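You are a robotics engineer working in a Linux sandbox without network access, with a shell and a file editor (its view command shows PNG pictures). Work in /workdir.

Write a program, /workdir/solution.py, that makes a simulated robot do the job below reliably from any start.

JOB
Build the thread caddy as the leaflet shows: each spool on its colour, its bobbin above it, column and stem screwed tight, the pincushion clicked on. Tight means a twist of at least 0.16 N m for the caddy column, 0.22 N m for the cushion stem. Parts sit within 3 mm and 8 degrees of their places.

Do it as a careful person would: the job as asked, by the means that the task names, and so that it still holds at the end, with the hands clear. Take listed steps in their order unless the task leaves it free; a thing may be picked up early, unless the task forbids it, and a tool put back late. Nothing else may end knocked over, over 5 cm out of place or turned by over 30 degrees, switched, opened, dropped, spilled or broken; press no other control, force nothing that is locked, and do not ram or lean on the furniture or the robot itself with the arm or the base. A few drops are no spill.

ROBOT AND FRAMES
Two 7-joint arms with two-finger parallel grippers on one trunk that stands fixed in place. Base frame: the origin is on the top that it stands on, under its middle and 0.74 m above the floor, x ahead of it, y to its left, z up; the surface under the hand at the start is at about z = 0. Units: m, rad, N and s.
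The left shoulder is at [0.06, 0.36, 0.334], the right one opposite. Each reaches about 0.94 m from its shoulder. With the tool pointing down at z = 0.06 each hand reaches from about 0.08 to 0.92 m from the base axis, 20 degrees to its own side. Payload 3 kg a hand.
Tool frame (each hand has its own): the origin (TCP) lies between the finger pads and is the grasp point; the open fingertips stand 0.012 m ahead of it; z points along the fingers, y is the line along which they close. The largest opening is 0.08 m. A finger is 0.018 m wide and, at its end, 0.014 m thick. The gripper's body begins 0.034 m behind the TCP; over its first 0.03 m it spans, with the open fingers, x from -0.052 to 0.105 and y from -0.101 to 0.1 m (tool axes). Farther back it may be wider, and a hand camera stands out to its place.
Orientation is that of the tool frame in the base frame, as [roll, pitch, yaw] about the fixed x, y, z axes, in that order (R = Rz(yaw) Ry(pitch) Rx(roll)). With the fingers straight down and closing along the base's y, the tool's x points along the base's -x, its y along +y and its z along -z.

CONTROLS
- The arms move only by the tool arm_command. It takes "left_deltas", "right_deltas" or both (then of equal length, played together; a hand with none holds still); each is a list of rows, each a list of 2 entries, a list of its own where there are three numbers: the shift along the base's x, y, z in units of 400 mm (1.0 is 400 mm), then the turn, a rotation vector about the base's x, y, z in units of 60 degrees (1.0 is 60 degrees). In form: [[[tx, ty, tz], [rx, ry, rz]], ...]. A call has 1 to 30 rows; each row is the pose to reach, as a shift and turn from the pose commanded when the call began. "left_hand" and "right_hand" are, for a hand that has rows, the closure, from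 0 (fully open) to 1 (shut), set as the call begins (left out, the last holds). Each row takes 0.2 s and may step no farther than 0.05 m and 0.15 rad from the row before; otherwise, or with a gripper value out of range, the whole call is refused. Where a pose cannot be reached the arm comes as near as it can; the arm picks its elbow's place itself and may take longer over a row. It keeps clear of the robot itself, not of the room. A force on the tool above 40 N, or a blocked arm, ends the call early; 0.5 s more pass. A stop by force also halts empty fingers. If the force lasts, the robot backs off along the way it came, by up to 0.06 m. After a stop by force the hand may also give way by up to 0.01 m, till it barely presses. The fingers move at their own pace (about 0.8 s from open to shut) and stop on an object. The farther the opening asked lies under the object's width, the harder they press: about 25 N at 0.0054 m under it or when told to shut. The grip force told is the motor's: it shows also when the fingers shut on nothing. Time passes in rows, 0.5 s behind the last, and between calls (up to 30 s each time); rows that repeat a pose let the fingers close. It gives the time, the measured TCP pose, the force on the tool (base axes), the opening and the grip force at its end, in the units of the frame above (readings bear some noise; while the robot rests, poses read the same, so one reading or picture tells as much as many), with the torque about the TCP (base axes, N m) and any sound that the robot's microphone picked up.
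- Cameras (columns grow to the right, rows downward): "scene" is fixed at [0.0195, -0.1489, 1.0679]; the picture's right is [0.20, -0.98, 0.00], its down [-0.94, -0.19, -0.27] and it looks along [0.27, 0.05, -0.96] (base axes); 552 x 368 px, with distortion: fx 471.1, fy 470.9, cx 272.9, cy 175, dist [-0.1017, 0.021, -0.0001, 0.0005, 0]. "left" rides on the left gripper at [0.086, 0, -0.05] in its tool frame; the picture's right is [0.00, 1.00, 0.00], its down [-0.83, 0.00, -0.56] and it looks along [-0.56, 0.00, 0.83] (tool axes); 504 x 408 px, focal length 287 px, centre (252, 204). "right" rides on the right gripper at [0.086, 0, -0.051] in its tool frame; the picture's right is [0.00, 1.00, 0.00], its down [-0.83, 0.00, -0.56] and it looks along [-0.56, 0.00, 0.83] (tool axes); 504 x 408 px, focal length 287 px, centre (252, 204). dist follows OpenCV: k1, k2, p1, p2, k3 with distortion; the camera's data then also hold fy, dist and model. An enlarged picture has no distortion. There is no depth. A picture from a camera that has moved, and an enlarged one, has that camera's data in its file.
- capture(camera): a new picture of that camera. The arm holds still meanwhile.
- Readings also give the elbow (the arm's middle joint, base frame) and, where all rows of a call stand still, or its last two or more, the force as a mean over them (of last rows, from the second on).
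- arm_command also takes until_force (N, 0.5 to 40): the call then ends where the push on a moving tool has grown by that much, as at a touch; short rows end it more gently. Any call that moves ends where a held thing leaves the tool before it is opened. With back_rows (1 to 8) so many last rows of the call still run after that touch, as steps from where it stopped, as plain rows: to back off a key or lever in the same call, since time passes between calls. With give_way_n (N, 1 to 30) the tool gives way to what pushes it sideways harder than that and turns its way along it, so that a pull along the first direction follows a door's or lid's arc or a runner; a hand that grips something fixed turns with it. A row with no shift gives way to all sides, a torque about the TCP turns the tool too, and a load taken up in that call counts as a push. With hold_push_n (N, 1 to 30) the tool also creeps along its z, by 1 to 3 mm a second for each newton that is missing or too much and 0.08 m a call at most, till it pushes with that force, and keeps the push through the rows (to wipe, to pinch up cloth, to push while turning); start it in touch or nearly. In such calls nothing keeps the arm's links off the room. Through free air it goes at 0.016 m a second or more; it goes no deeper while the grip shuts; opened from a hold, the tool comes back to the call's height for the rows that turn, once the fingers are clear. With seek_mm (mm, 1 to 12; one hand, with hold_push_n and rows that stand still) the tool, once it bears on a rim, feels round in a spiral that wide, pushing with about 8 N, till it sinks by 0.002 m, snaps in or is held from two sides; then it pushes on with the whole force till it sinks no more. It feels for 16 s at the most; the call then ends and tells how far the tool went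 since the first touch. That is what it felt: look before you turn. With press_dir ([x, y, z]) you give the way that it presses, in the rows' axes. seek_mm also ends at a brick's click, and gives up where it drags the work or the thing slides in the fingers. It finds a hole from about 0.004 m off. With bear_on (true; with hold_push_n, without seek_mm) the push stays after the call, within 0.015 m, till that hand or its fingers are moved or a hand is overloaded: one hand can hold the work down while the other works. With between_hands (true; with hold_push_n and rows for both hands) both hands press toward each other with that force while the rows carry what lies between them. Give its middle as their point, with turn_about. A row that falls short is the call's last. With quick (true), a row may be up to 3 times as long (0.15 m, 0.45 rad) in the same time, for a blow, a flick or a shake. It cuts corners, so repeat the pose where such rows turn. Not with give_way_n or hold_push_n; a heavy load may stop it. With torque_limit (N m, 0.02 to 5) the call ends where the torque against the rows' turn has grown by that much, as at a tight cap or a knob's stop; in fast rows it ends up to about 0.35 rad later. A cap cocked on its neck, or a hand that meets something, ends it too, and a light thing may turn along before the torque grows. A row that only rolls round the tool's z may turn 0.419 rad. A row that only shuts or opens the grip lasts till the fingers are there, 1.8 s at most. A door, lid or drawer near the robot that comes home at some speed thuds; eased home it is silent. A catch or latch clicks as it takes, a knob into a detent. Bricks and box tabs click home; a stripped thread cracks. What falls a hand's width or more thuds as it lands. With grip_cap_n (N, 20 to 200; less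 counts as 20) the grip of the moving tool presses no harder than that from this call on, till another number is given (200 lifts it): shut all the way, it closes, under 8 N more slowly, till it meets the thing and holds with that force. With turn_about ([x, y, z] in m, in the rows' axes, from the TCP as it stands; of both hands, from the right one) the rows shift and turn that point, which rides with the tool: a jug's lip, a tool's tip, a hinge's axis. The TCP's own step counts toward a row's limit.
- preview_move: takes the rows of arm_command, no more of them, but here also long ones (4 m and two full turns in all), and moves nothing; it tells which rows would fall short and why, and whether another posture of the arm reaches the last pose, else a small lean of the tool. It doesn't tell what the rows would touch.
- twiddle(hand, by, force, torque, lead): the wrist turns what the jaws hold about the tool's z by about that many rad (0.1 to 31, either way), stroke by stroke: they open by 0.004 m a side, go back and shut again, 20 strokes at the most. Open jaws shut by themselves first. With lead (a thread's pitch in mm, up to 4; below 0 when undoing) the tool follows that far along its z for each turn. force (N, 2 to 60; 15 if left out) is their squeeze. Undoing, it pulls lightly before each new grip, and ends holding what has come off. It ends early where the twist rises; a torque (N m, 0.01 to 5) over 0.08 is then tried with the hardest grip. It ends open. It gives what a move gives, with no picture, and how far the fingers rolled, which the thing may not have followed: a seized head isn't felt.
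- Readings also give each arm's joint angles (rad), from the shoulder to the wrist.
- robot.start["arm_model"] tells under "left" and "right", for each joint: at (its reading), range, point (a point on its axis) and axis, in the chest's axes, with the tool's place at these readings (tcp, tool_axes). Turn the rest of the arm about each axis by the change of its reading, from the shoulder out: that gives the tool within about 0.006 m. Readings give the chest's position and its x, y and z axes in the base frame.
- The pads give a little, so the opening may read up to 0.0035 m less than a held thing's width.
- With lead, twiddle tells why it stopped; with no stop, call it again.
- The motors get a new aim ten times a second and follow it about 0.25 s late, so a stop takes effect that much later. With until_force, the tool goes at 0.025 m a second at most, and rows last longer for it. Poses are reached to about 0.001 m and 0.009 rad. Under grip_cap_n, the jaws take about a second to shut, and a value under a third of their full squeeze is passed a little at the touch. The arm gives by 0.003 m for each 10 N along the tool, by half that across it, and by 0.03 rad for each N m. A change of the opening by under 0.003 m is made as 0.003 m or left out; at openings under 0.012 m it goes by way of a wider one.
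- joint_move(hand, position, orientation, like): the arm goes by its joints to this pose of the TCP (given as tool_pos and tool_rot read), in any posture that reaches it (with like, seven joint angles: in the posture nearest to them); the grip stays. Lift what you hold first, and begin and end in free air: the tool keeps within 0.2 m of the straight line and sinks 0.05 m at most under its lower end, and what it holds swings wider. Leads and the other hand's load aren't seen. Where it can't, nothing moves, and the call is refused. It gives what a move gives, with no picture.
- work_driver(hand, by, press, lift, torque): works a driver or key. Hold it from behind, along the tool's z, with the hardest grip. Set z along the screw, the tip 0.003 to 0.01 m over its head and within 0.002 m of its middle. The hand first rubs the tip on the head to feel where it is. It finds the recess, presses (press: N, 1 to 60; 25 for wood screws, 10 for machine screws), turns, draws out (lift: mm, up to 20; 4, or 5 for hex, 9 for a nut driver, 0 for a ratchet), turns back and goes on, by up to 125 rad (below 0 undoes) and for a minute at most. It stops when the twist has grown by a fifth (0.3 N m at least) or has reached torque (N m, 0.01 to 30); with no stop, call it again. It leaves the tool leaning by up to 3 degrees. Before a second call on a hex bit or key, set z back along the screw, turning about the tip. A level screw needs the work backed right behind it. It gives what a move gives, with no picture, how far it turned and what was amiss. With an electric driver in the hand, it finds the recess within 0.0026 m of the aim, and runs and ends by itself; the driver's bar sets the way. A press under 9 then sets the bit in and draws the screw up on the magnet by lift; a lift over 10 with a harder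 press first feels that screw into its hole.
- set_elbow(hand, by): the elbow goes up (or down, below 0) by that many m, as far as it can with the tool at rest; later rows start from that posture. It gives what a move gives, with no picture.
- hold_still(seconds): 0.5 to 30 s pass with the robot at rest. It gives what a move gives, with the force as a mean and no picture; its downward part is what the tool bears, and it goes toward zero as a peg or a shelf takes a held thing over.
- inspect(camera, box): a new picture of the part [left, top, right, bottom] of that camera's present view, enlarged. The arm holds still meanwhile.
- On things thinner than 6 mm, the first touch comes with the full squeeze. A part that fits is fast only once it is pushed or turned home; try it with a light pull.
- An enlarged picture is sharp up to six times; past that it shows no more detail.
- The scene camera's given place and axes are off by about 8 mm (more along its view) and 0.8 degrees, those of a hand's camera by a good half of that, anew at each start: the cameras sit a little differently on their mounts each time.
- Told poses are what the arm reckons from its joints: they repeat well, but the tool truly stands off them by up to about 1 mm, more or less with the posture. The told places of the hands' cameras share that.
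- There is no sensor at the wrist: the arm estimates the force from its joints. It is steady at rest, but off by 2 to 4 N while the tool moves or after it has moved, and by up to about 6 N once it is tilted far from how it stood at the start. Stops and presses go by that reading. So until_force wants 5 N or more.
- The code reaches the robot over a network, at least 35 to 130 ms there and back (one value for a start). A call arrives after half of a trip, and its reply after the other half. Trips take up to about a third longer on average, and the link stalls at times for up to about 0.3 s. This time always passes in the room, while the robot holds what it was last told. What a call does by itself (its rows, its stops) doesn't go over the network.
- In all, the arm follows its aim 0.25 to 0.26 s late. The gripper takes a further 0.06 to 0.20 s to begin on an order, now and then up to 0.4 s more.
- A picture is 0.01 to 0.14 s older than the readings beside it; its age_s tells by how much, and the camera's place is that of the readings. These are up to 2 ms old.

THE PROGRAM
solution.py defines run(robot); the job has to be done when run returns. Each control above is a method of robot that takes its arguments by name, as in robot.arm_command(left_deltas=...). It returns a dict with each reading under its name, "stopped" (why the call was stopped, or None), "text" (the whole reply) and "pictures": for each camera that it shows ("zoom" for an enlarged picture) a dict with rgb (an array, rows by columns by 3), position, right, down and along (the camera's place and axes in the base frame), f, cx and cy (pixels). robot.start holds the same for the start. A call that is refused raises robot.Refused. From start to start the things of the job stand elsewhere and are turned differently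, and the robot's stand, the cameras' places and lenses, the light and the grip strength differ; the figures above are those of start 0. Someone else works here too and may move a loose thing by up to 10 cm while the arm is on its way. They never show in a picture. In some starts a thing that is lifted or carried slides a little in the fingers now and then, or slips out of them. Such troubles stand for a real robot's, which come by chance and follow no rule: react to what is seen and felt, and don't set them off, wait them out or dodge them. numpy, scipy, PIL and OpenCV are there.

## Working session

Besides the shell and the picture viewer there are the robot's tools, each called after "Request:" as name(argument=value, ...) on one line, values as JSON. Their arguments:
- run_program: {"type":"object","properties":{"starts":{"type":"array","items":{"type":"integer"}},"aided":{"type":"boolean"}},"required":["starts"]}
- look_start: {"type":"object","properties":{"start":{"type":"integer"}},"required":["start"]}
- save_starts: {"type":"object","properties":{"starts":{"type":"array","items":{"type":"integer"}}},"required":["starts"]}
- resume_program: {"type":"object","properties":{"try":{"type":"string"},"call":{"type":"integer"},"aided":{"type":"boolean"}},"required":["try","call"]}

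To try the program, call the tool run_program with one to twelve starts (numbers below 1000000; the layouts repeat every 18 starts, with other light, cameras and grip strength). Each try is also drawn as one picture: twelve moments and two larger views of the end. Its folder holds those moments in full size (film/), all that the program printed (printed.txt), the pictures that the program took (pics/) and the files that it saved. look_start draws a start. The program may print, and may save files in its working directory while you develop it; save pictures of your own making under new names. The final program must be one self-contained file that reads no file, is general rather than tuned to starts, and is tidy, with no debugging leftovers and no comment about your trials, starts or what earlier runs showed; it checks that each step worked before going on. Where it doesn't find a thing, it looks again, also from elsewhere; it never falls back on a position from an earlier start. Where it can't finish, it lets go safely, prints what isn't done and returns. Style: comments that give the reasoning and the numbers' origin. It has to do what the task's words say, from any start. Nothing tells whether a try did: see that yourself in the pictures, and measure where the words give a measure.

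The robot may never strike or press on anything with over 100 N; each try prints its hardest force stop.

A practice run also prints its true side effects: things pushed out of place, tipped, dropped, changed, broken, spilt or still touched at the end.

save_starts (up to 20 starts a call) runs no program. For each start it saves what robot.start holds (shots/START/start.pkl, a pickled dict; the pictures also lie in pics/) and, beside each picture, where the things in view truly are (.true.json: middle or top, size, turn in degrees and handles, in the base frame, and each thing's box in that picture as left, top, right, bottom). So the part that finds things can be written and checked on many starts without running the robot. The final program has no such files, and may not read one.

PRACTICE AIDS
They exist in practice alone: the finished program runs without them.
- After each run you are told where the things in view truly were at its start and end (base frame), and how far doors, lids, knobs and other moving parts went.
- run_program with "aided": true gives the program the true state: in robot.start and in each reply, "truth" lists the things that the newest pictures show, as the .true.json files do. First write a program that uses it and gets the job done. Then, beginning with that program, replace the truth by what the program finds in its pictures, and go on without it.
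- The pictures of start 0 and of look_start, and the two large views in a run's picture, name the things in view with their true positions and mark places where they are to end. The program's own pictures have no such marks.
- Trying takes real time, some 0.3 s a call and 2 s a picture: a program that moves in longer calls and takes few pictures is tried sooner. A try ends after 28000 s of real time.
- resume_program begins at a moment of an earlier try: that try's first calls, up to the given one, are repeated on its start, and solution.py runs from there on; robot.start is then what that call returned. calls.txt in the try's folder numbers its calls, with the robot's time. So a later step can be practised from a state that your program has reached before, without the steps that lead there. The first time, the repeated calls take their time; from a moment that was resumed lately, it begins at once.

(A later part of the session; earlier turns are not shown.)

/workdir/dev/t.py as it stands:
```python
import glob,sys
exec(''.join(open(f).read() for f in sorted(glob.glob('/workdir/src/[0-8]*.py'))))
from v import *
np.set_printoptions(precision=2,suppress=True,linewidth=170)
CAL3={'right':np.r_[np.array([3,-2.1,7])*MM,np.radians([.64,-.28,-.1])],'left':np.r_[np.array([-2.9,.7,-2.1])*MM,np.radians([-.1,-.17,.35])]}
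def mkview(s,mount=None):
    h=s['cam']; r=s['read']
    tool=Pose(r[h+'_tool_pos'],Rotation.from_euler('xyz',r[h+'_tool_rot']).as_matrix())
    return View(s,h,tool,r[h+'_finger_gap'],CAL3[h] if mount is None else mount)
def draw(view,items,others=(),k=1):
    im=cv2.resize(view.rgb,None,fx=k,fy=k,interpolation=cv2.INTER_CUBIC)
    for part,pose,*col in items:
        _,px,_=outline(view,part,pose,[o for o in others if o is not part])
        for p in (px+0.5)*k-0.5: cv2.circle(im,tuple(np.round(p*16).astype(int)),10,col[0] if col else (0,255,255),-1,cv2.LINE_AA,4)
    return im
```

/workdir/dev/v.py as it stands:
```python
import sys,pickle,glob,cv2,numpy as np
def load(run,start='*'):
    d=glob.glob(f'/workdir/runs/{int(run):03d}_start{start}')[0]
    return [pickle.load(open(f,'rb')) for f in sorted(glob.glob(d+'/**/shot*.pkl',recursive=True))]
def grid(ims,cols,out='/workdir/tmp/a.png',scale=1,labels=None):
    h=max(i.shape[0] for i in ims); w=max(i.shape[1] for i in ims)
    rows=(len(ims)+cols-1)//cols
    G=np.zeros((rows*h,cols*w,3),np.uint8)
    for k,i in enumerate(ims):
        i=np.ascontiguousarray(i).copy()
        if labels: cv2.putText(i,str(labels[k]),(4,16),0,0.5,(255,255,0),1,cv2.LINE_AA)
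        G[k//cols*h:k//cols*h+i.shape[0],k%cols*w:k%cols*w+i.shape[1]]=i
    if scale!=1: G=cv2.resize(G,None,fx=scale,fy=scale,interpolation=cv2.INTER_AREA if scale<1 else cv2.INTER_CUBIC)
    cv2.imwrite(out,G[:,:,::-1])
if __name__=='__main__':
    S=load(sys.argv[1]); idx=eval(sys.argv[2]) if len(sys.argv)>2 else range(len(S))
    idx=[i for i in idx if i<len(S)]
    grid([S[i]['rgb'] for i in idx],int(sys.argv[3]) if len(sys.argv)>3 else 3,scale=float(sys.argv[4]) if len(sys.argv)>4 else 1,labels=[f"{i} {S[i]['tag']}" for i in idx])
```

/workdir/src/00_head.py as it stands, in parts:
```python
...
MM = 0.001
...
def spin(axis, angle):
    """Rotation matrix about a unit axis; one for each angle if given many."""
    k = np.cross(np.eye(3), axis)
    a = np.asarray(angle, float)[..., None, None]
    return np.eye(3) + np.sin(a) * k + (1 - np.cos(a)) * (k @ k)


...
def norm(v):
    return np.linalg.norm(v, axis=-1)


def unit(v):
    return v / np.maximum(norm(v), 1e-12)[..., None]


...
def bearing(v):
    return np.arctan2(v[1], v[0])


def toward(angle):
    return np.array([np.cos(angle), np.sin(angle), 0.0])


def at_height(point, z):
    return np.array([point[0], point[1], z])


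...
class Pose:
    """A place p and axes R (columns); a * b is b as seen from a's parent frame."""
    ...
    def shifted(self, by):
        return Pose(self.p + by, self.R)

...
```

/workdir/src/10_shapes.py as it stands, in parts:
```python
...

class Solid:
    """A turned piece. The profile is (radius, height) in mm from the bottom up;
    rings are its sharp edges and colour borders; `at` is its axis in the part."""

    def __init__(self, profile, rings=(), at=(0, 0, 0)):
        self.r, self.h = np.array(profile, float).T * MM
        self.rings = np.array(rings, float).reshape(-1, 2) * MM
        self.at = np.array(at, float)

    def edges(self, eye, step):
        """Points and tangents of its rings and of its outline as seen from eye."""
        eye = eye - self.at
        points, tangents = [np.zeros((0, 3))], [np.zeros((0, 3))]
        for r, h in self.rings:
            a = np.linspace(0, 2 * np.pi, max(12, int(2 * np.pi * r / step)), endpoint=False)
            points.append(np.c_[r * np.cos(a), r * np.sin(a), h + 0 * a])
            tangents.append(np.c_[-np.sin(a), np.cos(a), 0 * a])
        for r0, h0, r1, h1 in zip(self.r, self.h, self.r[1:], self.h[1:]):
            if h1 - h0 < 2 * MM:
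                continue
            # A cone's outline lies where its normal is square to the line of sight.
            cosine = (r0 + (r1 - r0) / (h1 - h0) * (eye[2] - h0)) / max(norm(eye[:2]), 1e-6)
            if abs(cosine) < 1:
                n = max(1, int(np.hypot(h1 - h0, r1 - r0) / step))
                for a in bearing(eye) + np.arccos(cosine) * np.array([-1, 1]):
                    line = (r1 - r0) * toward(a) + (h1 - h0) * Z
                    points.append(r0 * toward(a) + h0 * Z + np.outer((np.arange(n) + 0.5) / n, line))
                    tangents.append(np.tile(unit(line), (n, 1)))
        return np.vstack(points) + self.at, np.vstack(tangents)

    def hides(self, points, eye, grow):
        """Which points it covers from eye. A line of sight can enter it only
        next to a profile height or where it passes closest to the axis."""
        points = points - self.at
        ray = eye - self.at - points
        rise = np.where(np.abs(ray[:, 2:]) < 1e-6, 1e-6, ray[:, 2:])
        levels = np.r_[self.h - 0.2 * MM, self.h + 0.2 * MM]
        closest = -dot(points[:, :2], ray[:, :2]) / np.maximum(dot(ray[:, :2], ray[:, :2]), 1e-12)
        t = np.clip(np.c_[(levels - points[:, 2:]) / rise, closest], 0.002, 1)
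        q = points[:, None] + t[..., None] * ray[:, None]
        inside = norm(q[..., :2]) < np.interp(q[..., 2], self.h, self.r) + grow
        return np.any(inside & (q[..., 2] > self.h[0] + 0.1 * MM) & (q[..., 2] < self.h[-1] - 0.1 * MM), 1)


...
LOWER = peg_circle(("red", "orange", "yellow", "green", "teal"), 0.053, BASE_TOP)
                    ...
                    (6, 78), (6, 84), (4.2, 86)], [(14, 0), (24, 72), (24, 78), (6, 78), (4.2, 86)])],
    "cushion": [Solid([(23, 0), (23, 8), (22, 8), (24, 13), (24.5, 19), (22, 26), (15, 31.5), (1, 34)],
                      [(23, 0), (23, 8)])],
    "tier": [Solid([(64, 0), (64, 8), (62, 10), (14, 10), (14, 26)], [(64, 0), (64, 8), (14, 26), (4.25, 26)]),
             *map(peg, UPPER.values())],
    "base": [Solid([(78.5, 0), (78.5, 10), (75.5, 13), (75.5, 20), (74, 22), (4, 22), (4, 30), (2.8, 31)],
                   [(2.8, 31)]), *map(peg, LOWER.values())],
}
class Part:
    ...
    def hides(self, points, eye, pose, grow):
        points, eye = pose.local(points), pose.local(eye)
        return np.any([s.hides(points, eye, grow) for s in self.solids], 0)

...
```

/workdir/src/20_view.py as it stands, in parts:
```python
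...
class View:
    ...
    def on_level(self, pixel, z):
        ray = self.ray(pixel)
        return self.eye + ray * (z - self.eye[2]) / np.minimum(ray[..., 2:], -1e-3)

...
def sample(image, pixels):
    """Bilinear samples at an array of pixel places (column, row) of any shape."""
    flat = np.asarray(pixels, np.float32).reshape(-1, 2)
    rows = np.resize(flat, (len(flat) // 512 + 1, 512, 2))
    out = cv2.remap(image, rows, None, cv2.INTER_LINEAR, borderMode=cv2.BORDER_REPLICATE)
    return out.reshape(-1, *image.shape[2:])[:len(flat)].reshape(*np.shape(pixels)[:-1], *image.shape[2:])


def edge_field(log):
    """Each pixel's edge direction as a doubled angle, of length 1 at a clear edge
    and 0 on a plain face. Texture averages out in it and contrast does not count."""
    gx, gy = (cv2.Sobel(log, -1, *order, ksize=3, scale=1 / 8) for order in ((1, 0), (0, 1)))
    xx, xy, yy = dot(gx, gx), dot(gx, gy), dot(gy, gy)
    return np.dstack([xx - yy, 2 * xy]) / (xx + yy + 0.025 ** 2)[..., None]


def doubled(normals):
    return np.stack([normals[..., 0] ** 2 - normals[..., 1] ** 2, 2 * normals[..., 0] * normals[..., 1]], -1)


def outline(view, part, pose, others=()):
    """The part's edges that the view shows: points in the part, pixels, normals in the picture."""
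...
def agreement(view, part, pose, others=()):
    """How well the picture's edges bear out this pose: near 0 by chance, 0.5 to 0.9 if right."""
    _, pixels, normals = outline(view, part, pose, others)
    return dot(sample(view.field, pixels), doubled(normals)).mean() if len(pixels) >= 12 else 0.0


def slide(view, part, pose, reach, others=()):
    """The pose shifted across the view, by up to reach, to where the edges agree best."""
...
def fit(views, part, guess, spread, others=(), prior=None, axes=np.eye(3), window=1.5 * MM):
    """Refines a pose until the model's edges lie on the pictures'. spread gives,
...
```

View /workdir/tmp/a.png

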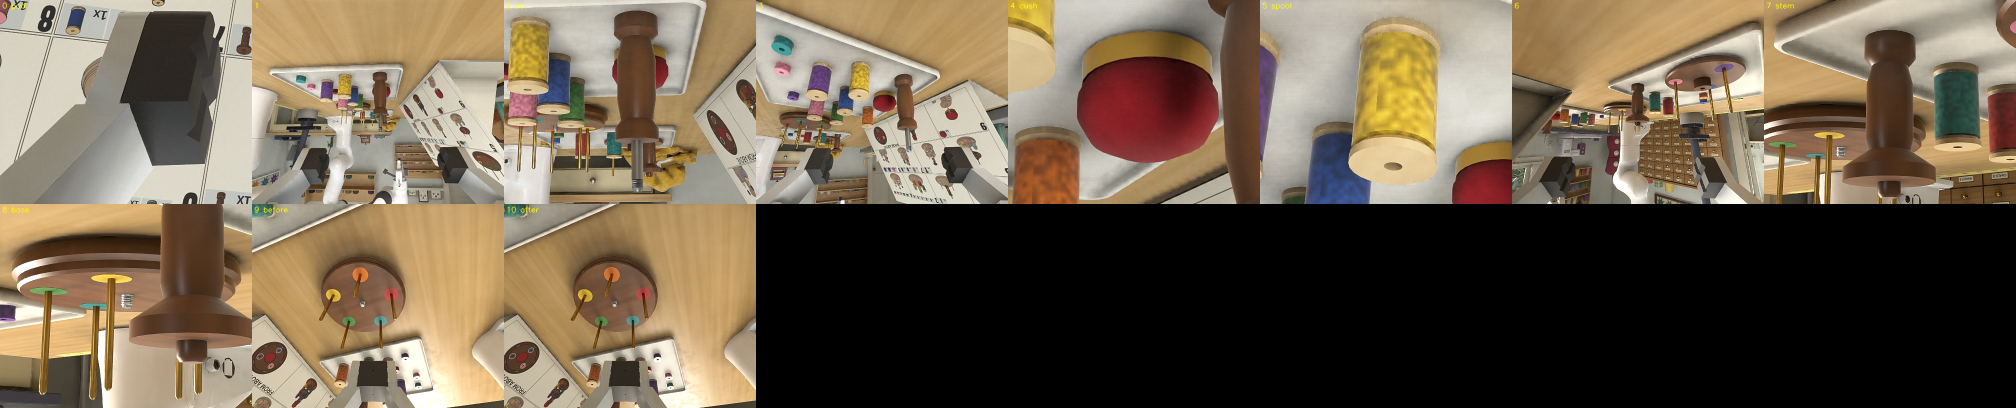

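```bash
cd /workdir; python3 - <<'E'
s=open('src/10_shapes.py').read()
a=s.index('class Solid:'); b=s.index('    def hides(self, points, eye, grow):')
s=s[:a]+'''class Solid:
    """A turned piece. The profile is (radius, height) in mm from the bottom up;
    rings are its sharp edges and colour borders; `at` is its axis in the part."""

    def __init__(self, profile, rings=(), at=(0, 0, 0)):
        self.r, self.h = np.array(profile, float).T * MM
        self.at = np.array(at, float)
        # Other corners of the profile show only where they form the outline.
        closed = np.array([(0, profile[0][1]), *profile, (0, profile[-1][1])], float)
        faces = np.diff(closed, axis=0)[:, ::-1] * [1, -1]
        self.circles = [(np.array(ring) * MM, None) for ring in rings] + [
            (np.array(corner) * MM, faces[i:i + 2]) for i, corner in enumerate(profile) if corner not in rings]

    def edges(self, eye, step):
        """Points and tangents of its rings and of its outline as seen from eye."""
        eye = eye - self.at
        points, tangents = [], []
        for (r, h), faces in self.circles:
            a = np.linspace(0, 2 * np.pi, max(12, int(2 * np.pi * r / step)), endpoint=False)
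            if faces is not None:
                facing = faces @ np.array([eye[0] * np.cos(a) + eye[1] * np.sin(a) - r, eye[2] - h + 0 * a])
                a = a[facing[0] * facing[1] < 0]
            points.append(np.c_[r * np.cos(a), r * np.sin(a), h + 0 * a])
            tangents.append(np.c_[-np.sin(a), np.cos(a), 0 * a])
        for r0, h0, r1, h1 in zip(self.r, self.h, self.r[1:], self.h[1:]):
            if h1 - h0 < 2 * MM:
                continue
            # A cone's outline lies where its normal is square to the line of sight.
            cosine = (r0 + (r1 - r0) / (h1 - h0) * (eye[2] - h0)) / max(norm(eye[:2]), 1e-6)
            if abs(cosine) < 1:
                n = max(1, int(np.hypot(h1 - h0, r1 - r0) / step))
                for a in bearing(eye) + np.arccos(cosine) * np.array([-1, 1]):
                    line = (r1 - r0) * toward(a) + (h1 - h0) * Z
                    points.append(r0 * toward(a) + h0 * Z + np.outer((np.arange(n) + 0.5) / n, line))
                    tangents.append(np.tile(unit(line), (n, 1)))
        return np.vstack(points) + self.at, np.vstack(tangents)

'''+s[b:]
open('src/10_shapes.py','w').write(s)
E
cd dev; cat t1.py; cat > s3.py <<'E'
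from t import *
S=load(7)
ims=[]
def show(i,kind,p,yaw=0,spread=[3*MM]*2+[1e-5]+[1e-5]*3,k=2):
    v=mkview(S[i]); P=Part(kind); g=Pose(p,spin(Z,yaw))
    g=fit([v],P,slide(v,P,g,4*MM),spread,prior=g); print(kind,g.p*1000,agreement(v,P,g))
    ims.append(draw(v,[(P,g)],k=k))
show(4,'cushion',(.468,.344,.004),spread=[1*MM]*2+[3*MM]+[1e-5]*3)
show(8,'base',(.298,.0915,0),np.radians(-7),spread=[2*MM]*3+[1e-5]*2+[.05])
grid(ims,2)
E
python3 s3.py
```

```text
from t import *
import time
S5,S7,S8=load(5),load(7),load(8)
Y7=spin(Z,np.radians(-6.7))
cases=[(S5[12],'base',Pose([.298,.0915,0],Y7)),(S5[22],'tier',Pose([.361,-.217,.004],Y7)),(S5[20],'stem',Pose([.411,-.103,.004])),
 (S7[2],'column',Pose([.476,.413,.004])),(S7[4],'cushion',Pose([.468,.344,.004])),(S7[5],'spool',Pose([.399,.421,.004])),
 (S8[1],'column',Pose([.2984,.0914,.1349-.0907])),(S8[5],'base',Pose([.298,.0915,0],Y7)),(S8[1],'base',Pose([.298,.0915,0],Y7))]
ims=[]
for s,k,g in cases:
    t=time.time(); v=mkview(s); P=Part(k); g1=slide(v,P,g,.008)
    p=fit([v],P,g1,[.01,.01,.003,0,0,.1*(k in('base','tier'))],prior=g)
    print(k,p.p*1000,np.degrees(bearing(p.R[:,0])).round(2),'agree %.2f -> %.2f'%(agreement(v,P,g),agreement(v,P,p)),'%.2fs'%(time.time()-t))
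    ims.append(draw(v,[(P,p)]))
grid(ims,3)
cushion [468.46 344.03   5.58] 0.656716786899465
base [296.43  92.89   0.76] 0.5511989994344728
```

View /workdir/tmp/a.png

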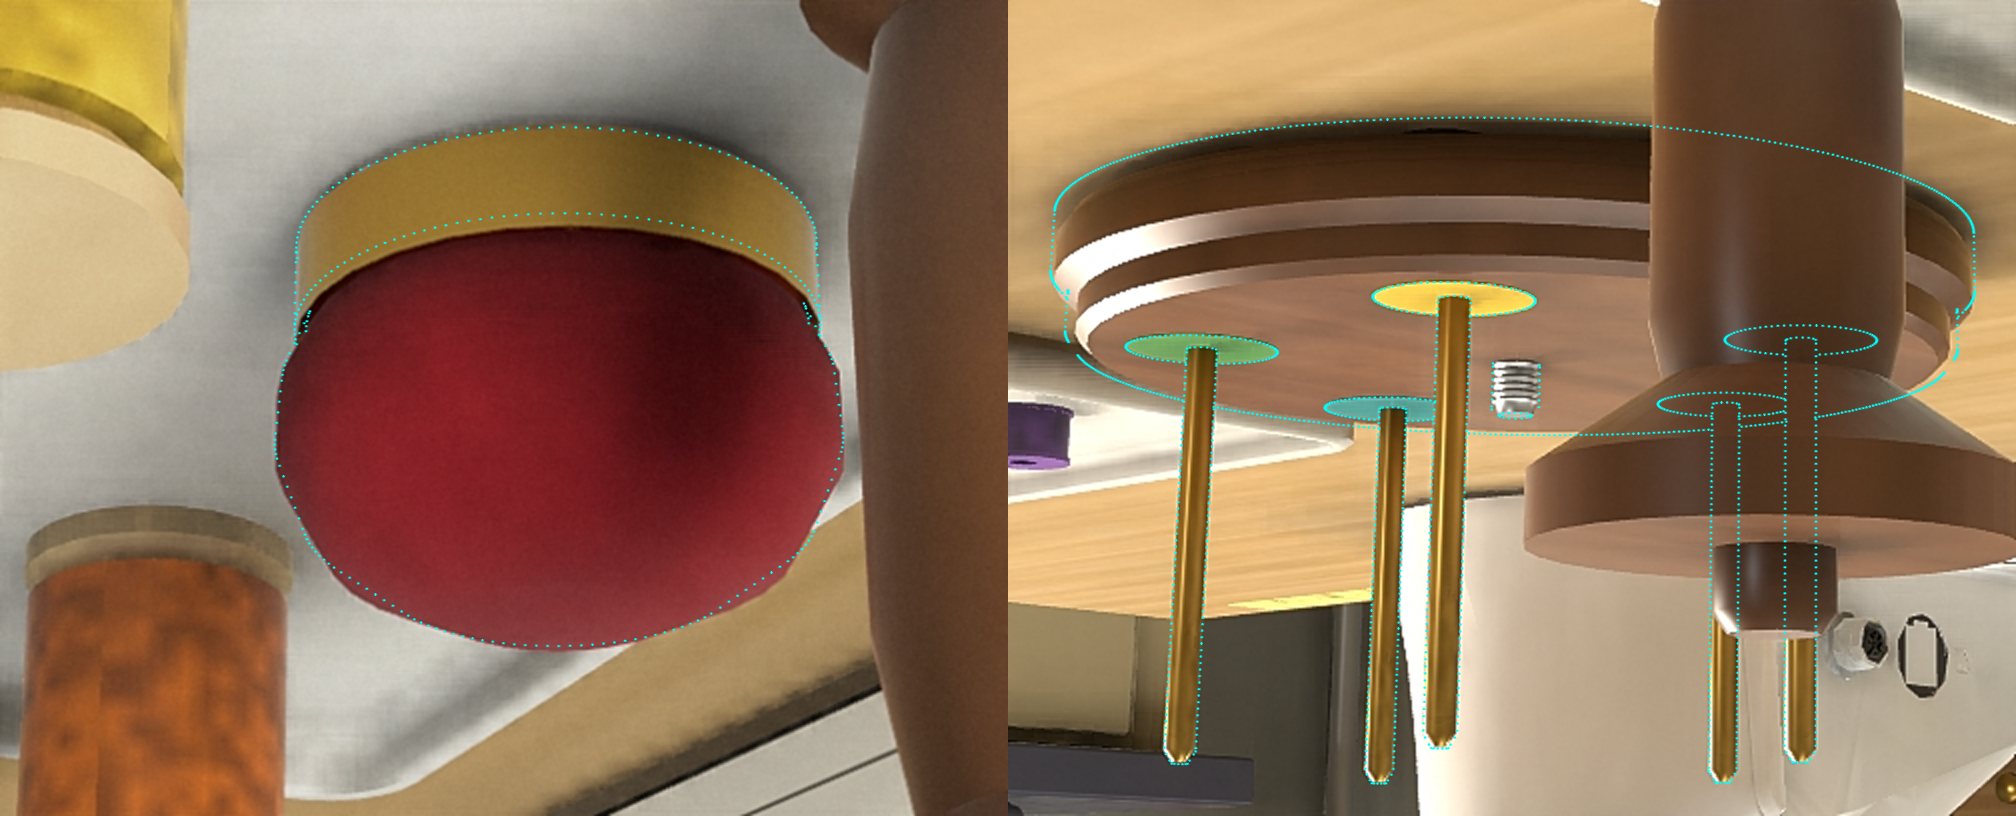

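```bash
cd /workdir/dev; cat > prof.py <<'E'
from t import *
from scipy.optimize import minimize
def refine(kind,make,x0,cases,others=(),iters=4,sig=1.0,zs=0.6):
    """cases: (shot, guess pose, mount); make(x)-> list of solids"""
    x0=np.array(x0,float); x=x0.copy(); P=Part(kind)
    V=[mkview(s,m) for s,g,m in cases]; G=[g for s,g,m in cases]; poses=list(G)
    yaw=0.05 if kind in('base','tier') else 1e-6
    def score(x):
        P.solids=make(x); tot=0
        for v,p in zip(V,poses):
            _,px,n=outline(v,P,p,others)
            e=0
            a=sample(v.log,px+0.7*n); b=sample(v.log,px-0.7*n); g=norm(a-b)
            tot+=np.mean(g/(g+0.15))
        return -tot/len(V)+0.0003*np.sum((x-x0)**2)/sig**2
    for it in range(iters):
        P.solids=make(x)
        poses=[fit([v],P,slide(v,P,p,3*MM,others) if it==0 else p,[2*MM,2*MM,zs*MM,1e-6,1e-6,yaw],others,prior=g) for v,p,g in zip(V,poses,G)]
        for i in range(len(x)):
            d=np.arange(-1.5,1.51,0.15)/(1+it/2); c=[score(x+np.eye(len(x))[i]*k) for k in d]; x[i]+=d[np.argmin(c)]
        print(it,x,score(x),[(np.round(p.p*1000,1),round(agreement(v,P,p,others),2)) for v,p in zip(V,poses)])
    P.solids=make(x)
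    return [draw(v,[(P,p)],others,k=2) for v,p in zip(V,poses)]
if __name__=='__main__':
    S7,S5=load(7),load(5)
    mk=lambda x:[Solid([(23,0),(23,x[0]),(x[1],x[0]),(x[2],x[3]),(x[4],x[5]),(x[6],x[7]),(x[8],x[9]),(1,34)],[(23,0),(23,x[0])])]
    ims=refine('cushion',mk,[9,21.5,24.3,17,23.5,23,18,30,10,33],[(S7[4],Pose([.468,.344,.004]),None)],zs=2)
    mk=lambda x:[Solid([(x[0],x[1]),(x[0],x[2]),(x[3],x[4]),(x[3],x[5]),(x[6],22),(4,22),(4,30),(2.8,31)],[(2.8,31),(x[0],x[2]),(x[3],x[4]),(x[3],x[5]),(x[6],22)]),*map(peg,LOWER.values())]
    g=Pose([.298,.0915,0],spin(Z,np.radians(-6.7)))
    ims+=refine('base',mk,[78,2,11,74,15,20,72],[(S7[8],g,None),(S5[12],g,None),(S5[4],g,None),(S5[7],g,None)])[:3]
    grid(ims,2)
E
python3 prof.py
```

```text
0 [ 9.   22.85 24.75 16.25 23.65 23.   18.6  30.   11.5  33.15] -0.6481264015159607 [(array([468.9, 343.2,   5.3]), np.float64(0.9))]
1 [ 9.   23.05 24.65 16.15 23.55 23.   18.3  29.9  11.5  33.15] -0.6812792438812256 [(array([468.9, 343.3,   5.3]), np.float64(0.91))]
2 [ 9.   23.05 24.65 16.15 23.55 23.   18.52 29.9  11.5  33.15] -0.6821238845405578 [(array([469. , 342.9,   5.1]), np.float64(0.92))]
3 [ 9.   23.05 24.71 16.15 23.61 22.88 18.52 29.9  11.5  33.15] -0.6827491784945678 [(array([469. , 342.9,   5.1]), np.float64(0.92))]
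0 [77.55  0.5  11.6  74.   15.   19.85 71.85] -0.5984838444938659 [(array([296.4,  92.9,   0.6]), np.float64(0.61)), (array([297.2,  92.2,  -0.4]), np.float64(0.89)), (array([297.9,  92.4,  -0.3]), np.float64(0.88)), (array([297.4,  92.8,  -0.1]), np.float64(0.89))]
1 [77.75  0.4  11.7  73.9  14.9  19.85 71.85] -0.6009763550071716 [(array([296.5,  92.7,   0.7]), np.float64(0.62)), (array([297.3,  92. ,  -0.2]), np.float64(0.9)), (array([297.8,  92.2,  -0.2]), np.float64(0.88)), (array([297.4,  92.5,   0.1]), np.float64(0.89))]
2 [77.75  0.4  11.7  73.9  14.9  19.85 71.85] -0.6016140651016235 [(array([296.4,  92.9,   0.6]), np.float64(0.62)), (array([297.3,  92.1,  -0.3]), np.float64(0.9)), (array([297.9,  92.3,  -0.3]), np.float64(0.88)), (array([297.4,  92.7,  -0.1]), np.float64(0.89))]
3 [77.75  0.4  11.76 73.9  14.9  19.85 71.85] -0.60163916430542 [(array([296.4,  92.9,   0.6]), np.float64(0.62)), (array([297.3,  92.1,  -0.3]), np.float64(0.9)), (array([297.9,  92.3,  -0.3]), np.float64(0.88)), (array([297.4,  92.7,  -0.1]), np.float64(0.89))]
```

View /workdir/tmp/a.png

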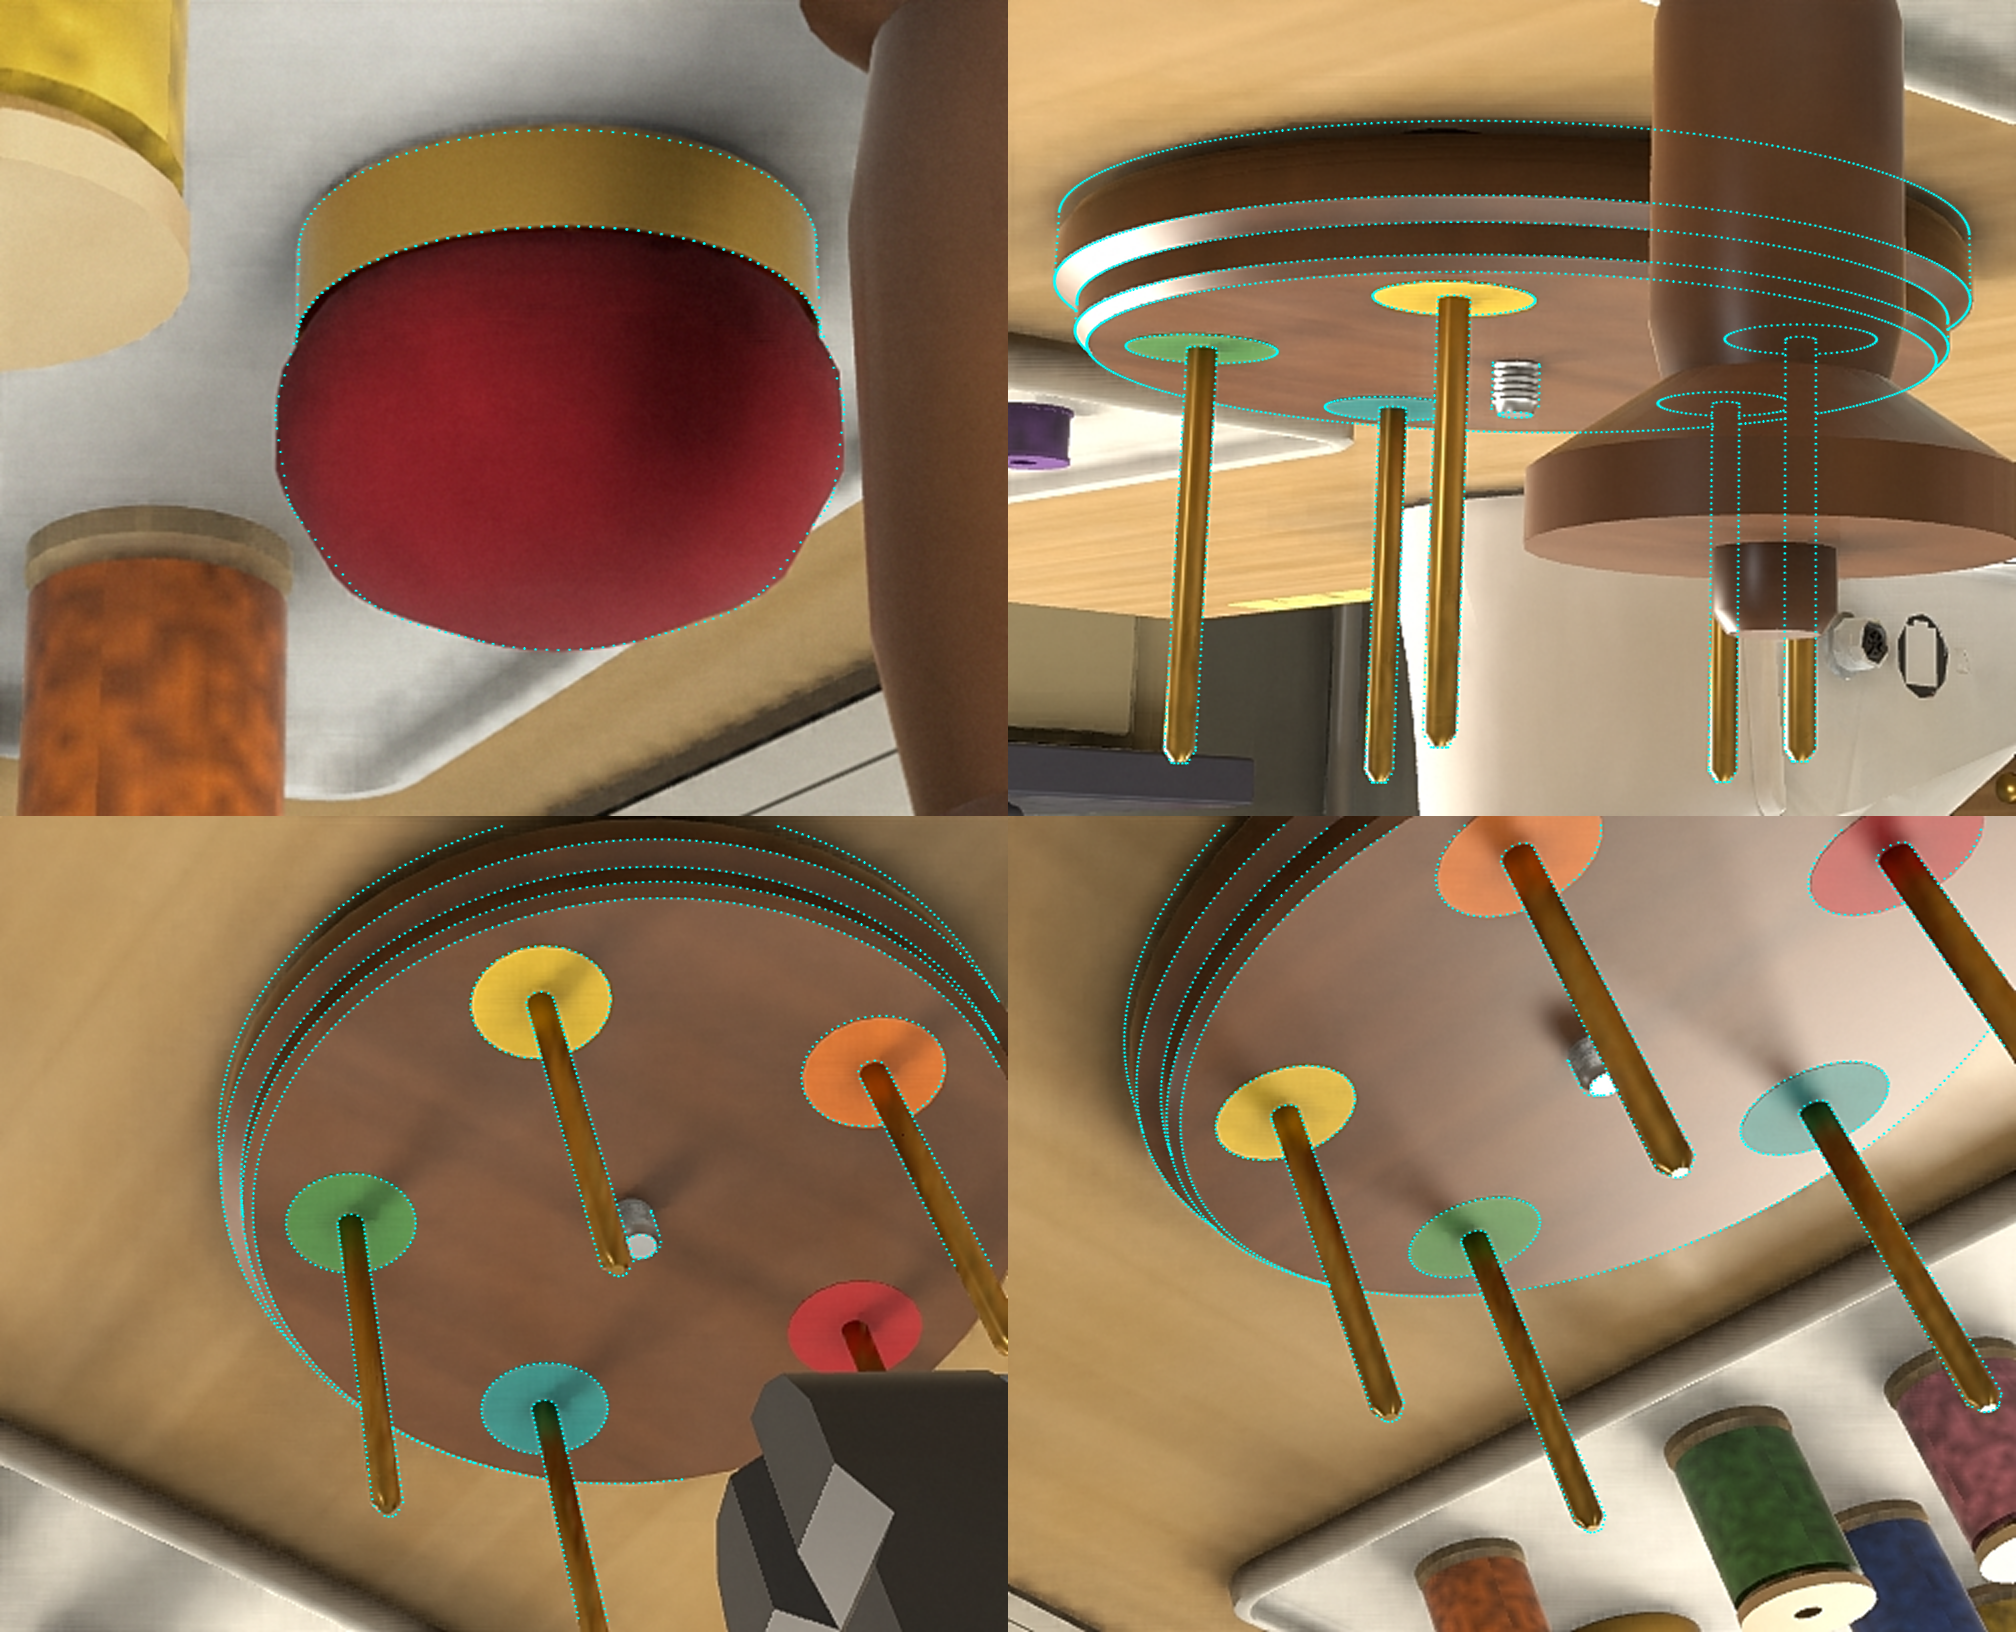

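```bash
cd /workdir; python3 - <<'E'
s=open('src/10_shapes.py').read()
s=s.replace('''            (np.array(corner) * MM, faces[i:i + 2]) for i, corner in enumerate(profile) if corner not in rings]''',
'''            (np.array(corner) * MM, faces[i:i + 2]) for i, corner in enumerate(profile) if i and corner not in rings]''')
s=s.replace('''[Solid([(23, 0), (23, 8), (22, 8), (24, 13), (24.5, 19), (22, 26), (15, 31.5), (1, 34)],
                      [(23, 0), (23, 8)])]''','''[Solid([(23, 0), (23, 9), (24.7, 16), (23.6, 23), (18.5, 30), (11.5, 33), (1, 34)],
                      [(23, 0), (23, 9)])]''')
s=s.replace('''[Solid([(78.5, 0), (78.5, 10), (75.5, 13), (75.5, 20), (74, 22), (4, 22), (4, 30), (2.8, 31)],
                   [(2.8, 31)]), *map''','''[Solid([(78, 0), (78, 12), (74, 15), (74, 20), (72, 22), (4, 22), (4, 30), (2.8, 31)],
                   [(78, 12), (74, 15), (72, 22), (2.8, 31)]), *map''')
open('src/10_shapes.py','w').write(s)
E
cd dev; cat > s4.py <<'E'
from t import *
import time
def search(view, part, attitudes, level, count=12):
    size=max(0.5*MM, 0.9*(view.eye[2]-level)/view.f)
    corners=view.on_level(np.array([[0,0],[1,0],[0,1],[1,1]])*view.size, level)[:,:2]
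    reach=1.3*(view.eye[2]-level)
    low=np.maximum(corners.min(0),view.eye[:2]-reach); high=np.minimum(corners.max(0),view.eye[:2]+reach)
    origin=np.r_[low,level]
    K=np.array([[view.f,0,view.centre[0]],[0,view.f,view.centre[1]],[0,0,1]])
    H=K@view.camera.R.T@np.c_[size*X,size*Y,origin-view.eye]
    shape=tuple(((high-low)/size).astype(int))
    flat=cv2.warpPerspective(view.log,H,shape,flags=cv2.INTER_LINEAR|cv2.WARP_INVERSE_MAP,borderValue=(np.nan,)*3)
    field=np.nan_to_num(edge_field(flat))
    scores=[]
    for att in attitudes:
        pts,tan=part.edges(att,10*Z,size/2)
        pts,tan=att(pts),tan@att.R.T
        k=np.abs(pts[:,2]-level)<3*MM; pts,tan=pts[k],tan[k]
        n=int(np.abs(pts[:,:2]).max()/size)+2
        cell=np.round(pts[:,:2]/size).astype(int)+n
        st=np.zeros((2*n+1,2*n+1,2),np.float32); np.add.at(st,(cell[:,1],cell[:,0]),-doubled(unit(tan[:,:2]))/len(pts))
        scores.append(cv2.matchTemplate(np.pad(field,((n,n),(n,n),(0,0))),st,cv2.TM_CCORR))
    scores=np.array(scores); best=scores.max(0)
    r=int(part.radius/size)|1
    peaks=np.argwhere((best==cv2.dilate(best,np.ones((r,r))))&(best>0.15))
    peaks=peaks[np.argsort(-best[tuple(peaks.T)])][:count]
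    return [(best[i,j],attitudes[scores[:,i,j].argmax()].shifted(at_height(low+size*np.array([j,i]),0))) for i,j in peaks]
RUNS={0:9,7:9,**{s:10 for s in (1,2,4,6,8,10,11,14,16,17)}}
if __name__=='__main__':
  for st in (0,14,10,6):
    S=load(RUNS[st],st); V=[mkview(s,np.zeros(6)) for s in S if s['tag']=='full']
    B=Part('base'); t=time.time()
    for v in V:
        c=search(v,B,[Pose([0,0,0],spin(Z,a)) for a in np.radians(np.arange(0,72,6))],.022,3)
        print(st,v.hand,[(round(float(s),2),np.round(p.p[:2]*1000),round(np.degrees(bearing(p.R[:,0])))) for s,p in c])
    print(time.time()-t)
E
python3 s4.py | sed 's/array//g'
```

```text
0 left [(0.26, ([237., 186.]), 12), (0.26, ([383., 170.]), 24), (0.26, ([732., 301.]), 6)]
0 left [(0.74, ([ 259., -127.]), 6), (0.29, ([343., 157.]), 42), (0.28, ([626., -87.]), 36)]
0 left [(0.71, ([ 256., -123.]), 6), (0.28, ([292., 159.]), 30), (0.27, ([ 267., -315.]), 60)]
0 left [(0.26, ([ 72., 365.]), 54), (0.25, ([356., 170.]), 54), (0.24, ([232., 183.]), 6)]
0 right [(0.73, ([ 253., -125.]), 6), (0.4, ([ 392., -420.]), 0), (0.29, ([ 387., -328.]), 36)]
0 right [(0.7, ([ 255., -131.]), 6), (0.29, ([632.,  61.]), 6), (0.29, ([ 389., -319.]), 48)]
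0 right [(0.72, ([ 262., -128.]), 6), (0.28, ([ 75., 358.]), 36), (0.28, ([229., 135.]), 48)]
0 right [(0.72, ([ 258., -121.]), 6), (0.41, ([ 386., -421.]), 30), (0.31, ([18., 19.]), 24)]
4.240245342254639
14 left [(0.33, ([318.,  85.]), 48), (0.29, ([441., 271.]), 18), (0.28, ([458., 370.]), 48)]
14 left [(0.79, ([317.,  64.]), 66), (0.29, ([ 406., -240.]), 66), (0.29, ([ 288., -135.]), 24)]
14 left [(0.71, ([319.,  71.]), 66), (0.37, ([ 410., -242.]), 60), (0.28, ([358., 268.]), 66)]
14 left [(0.61, ([318.,  73.]), 66), (0.26, ([347., 280.]), 54), (0.26, ([ 74., 365.]), 54)]
14 right [(0.41, ([ 411., -246.]), 60), (0.36, ([319.,  74.]), 66), (0.29, ([ 292., -143.]), 24)]
14 right [(0.73, ([319.,  69.]), 66), (0.41, ([ 414., -233.]), 30), (0.33, ([668., 234.]), 12)]
14 right [(0.66, ([315.,  66.]), 66), (0.28, ([ 67., 359.]), 60), (0.26, ([ -8., 509.]), 30)]
14 right [(0.64, ([314.,  77.]), 66), (0.4, ([ 398., -249.]), 24), (0.32, ([ 430., -462.]), 54)]
4.072079181671143
10 left [(0.66, ([283., 222.]), 0), (0.29, ([650., 569.]), 24), (0.27, ([659., 431.]), 54)]
10 left [(0.77, ([284., 219.]), 0), (0.41, ([379., -89.]), 18), (0.28, ([268.,  17.]), 30)]
10 left [(0.71, ([277., 207.]), 0), (0.39, ([ 375., -101.]), 60), (0.3, ([266.,   1.]), 30)]
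10 left [(0.71, ([278., 209.]), 0), (0.28, ([413., 513.]), 48), (0.27, ([358., 406.]), 54)]
10 right [(0.36, ([365., -88.]), 6), (0.31, ([ 381., -295.]), 54), (0.25, ([ 253., -106.]), 36)]
10 right [(0.73, ([271., 218.]), 0), (0.43, ([362., -98.]), 30), (0.3, ([249.,   9.]), 36)]
10 right [(0.68, ([289., 214.]), 0), (0.33, ([390., -86.]), 0), (0.27, ([ 83., 354.]), 6)]
10 right [(0.34, ([389., -92.]), 0), (0.33, ([273.,  -3.]), 36), (0.32, ([ 411., -317.]), 36)]
3.93552565574646
6 left [(0.53, ([255., 136.]), 0), (0.33, ([655., 544.]), 18), (0.27, ([235., 348.]), 24)]
6 left [(0.77, ([250., 133.]), 0), (0.39, ([ 358., -166.]), 66), (0.28, ([649., 243.]), 60)]
6 left [(0.72, ([248., 126.]), 0), (0.4, ([ 358., -178.]), 66), (0.3, ([243., 311.]), 60)]
6 left [(0.67, ([249., 130.]), 0), (0.3, ([258., 431.]), 30), (0.27, ([372., 434.]), 54)]
6 right [(0.44, ([ 349., -175.]), 60), (0.34, ([ 394., -399.]), 48), (0.32, ([618., -67.]), 54)]
6 right [(0.75, ([245., 141.]), 0), (0.44, ([ 350., -167.]), 66), (0.32, ([ 613., -183.]), 6)]
6 right [(0.65, ([250., 122.]), 0), (0.29, ([248., 412.]), 18), (0.28, ([248., 327.]), 24)]
6 right [(0.53, ([255., 121.]), 0), (0.42, ([ 363., -192.]), 60), (0.37, ([ 392., -397.]), 54)]
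3.838106155395508
```

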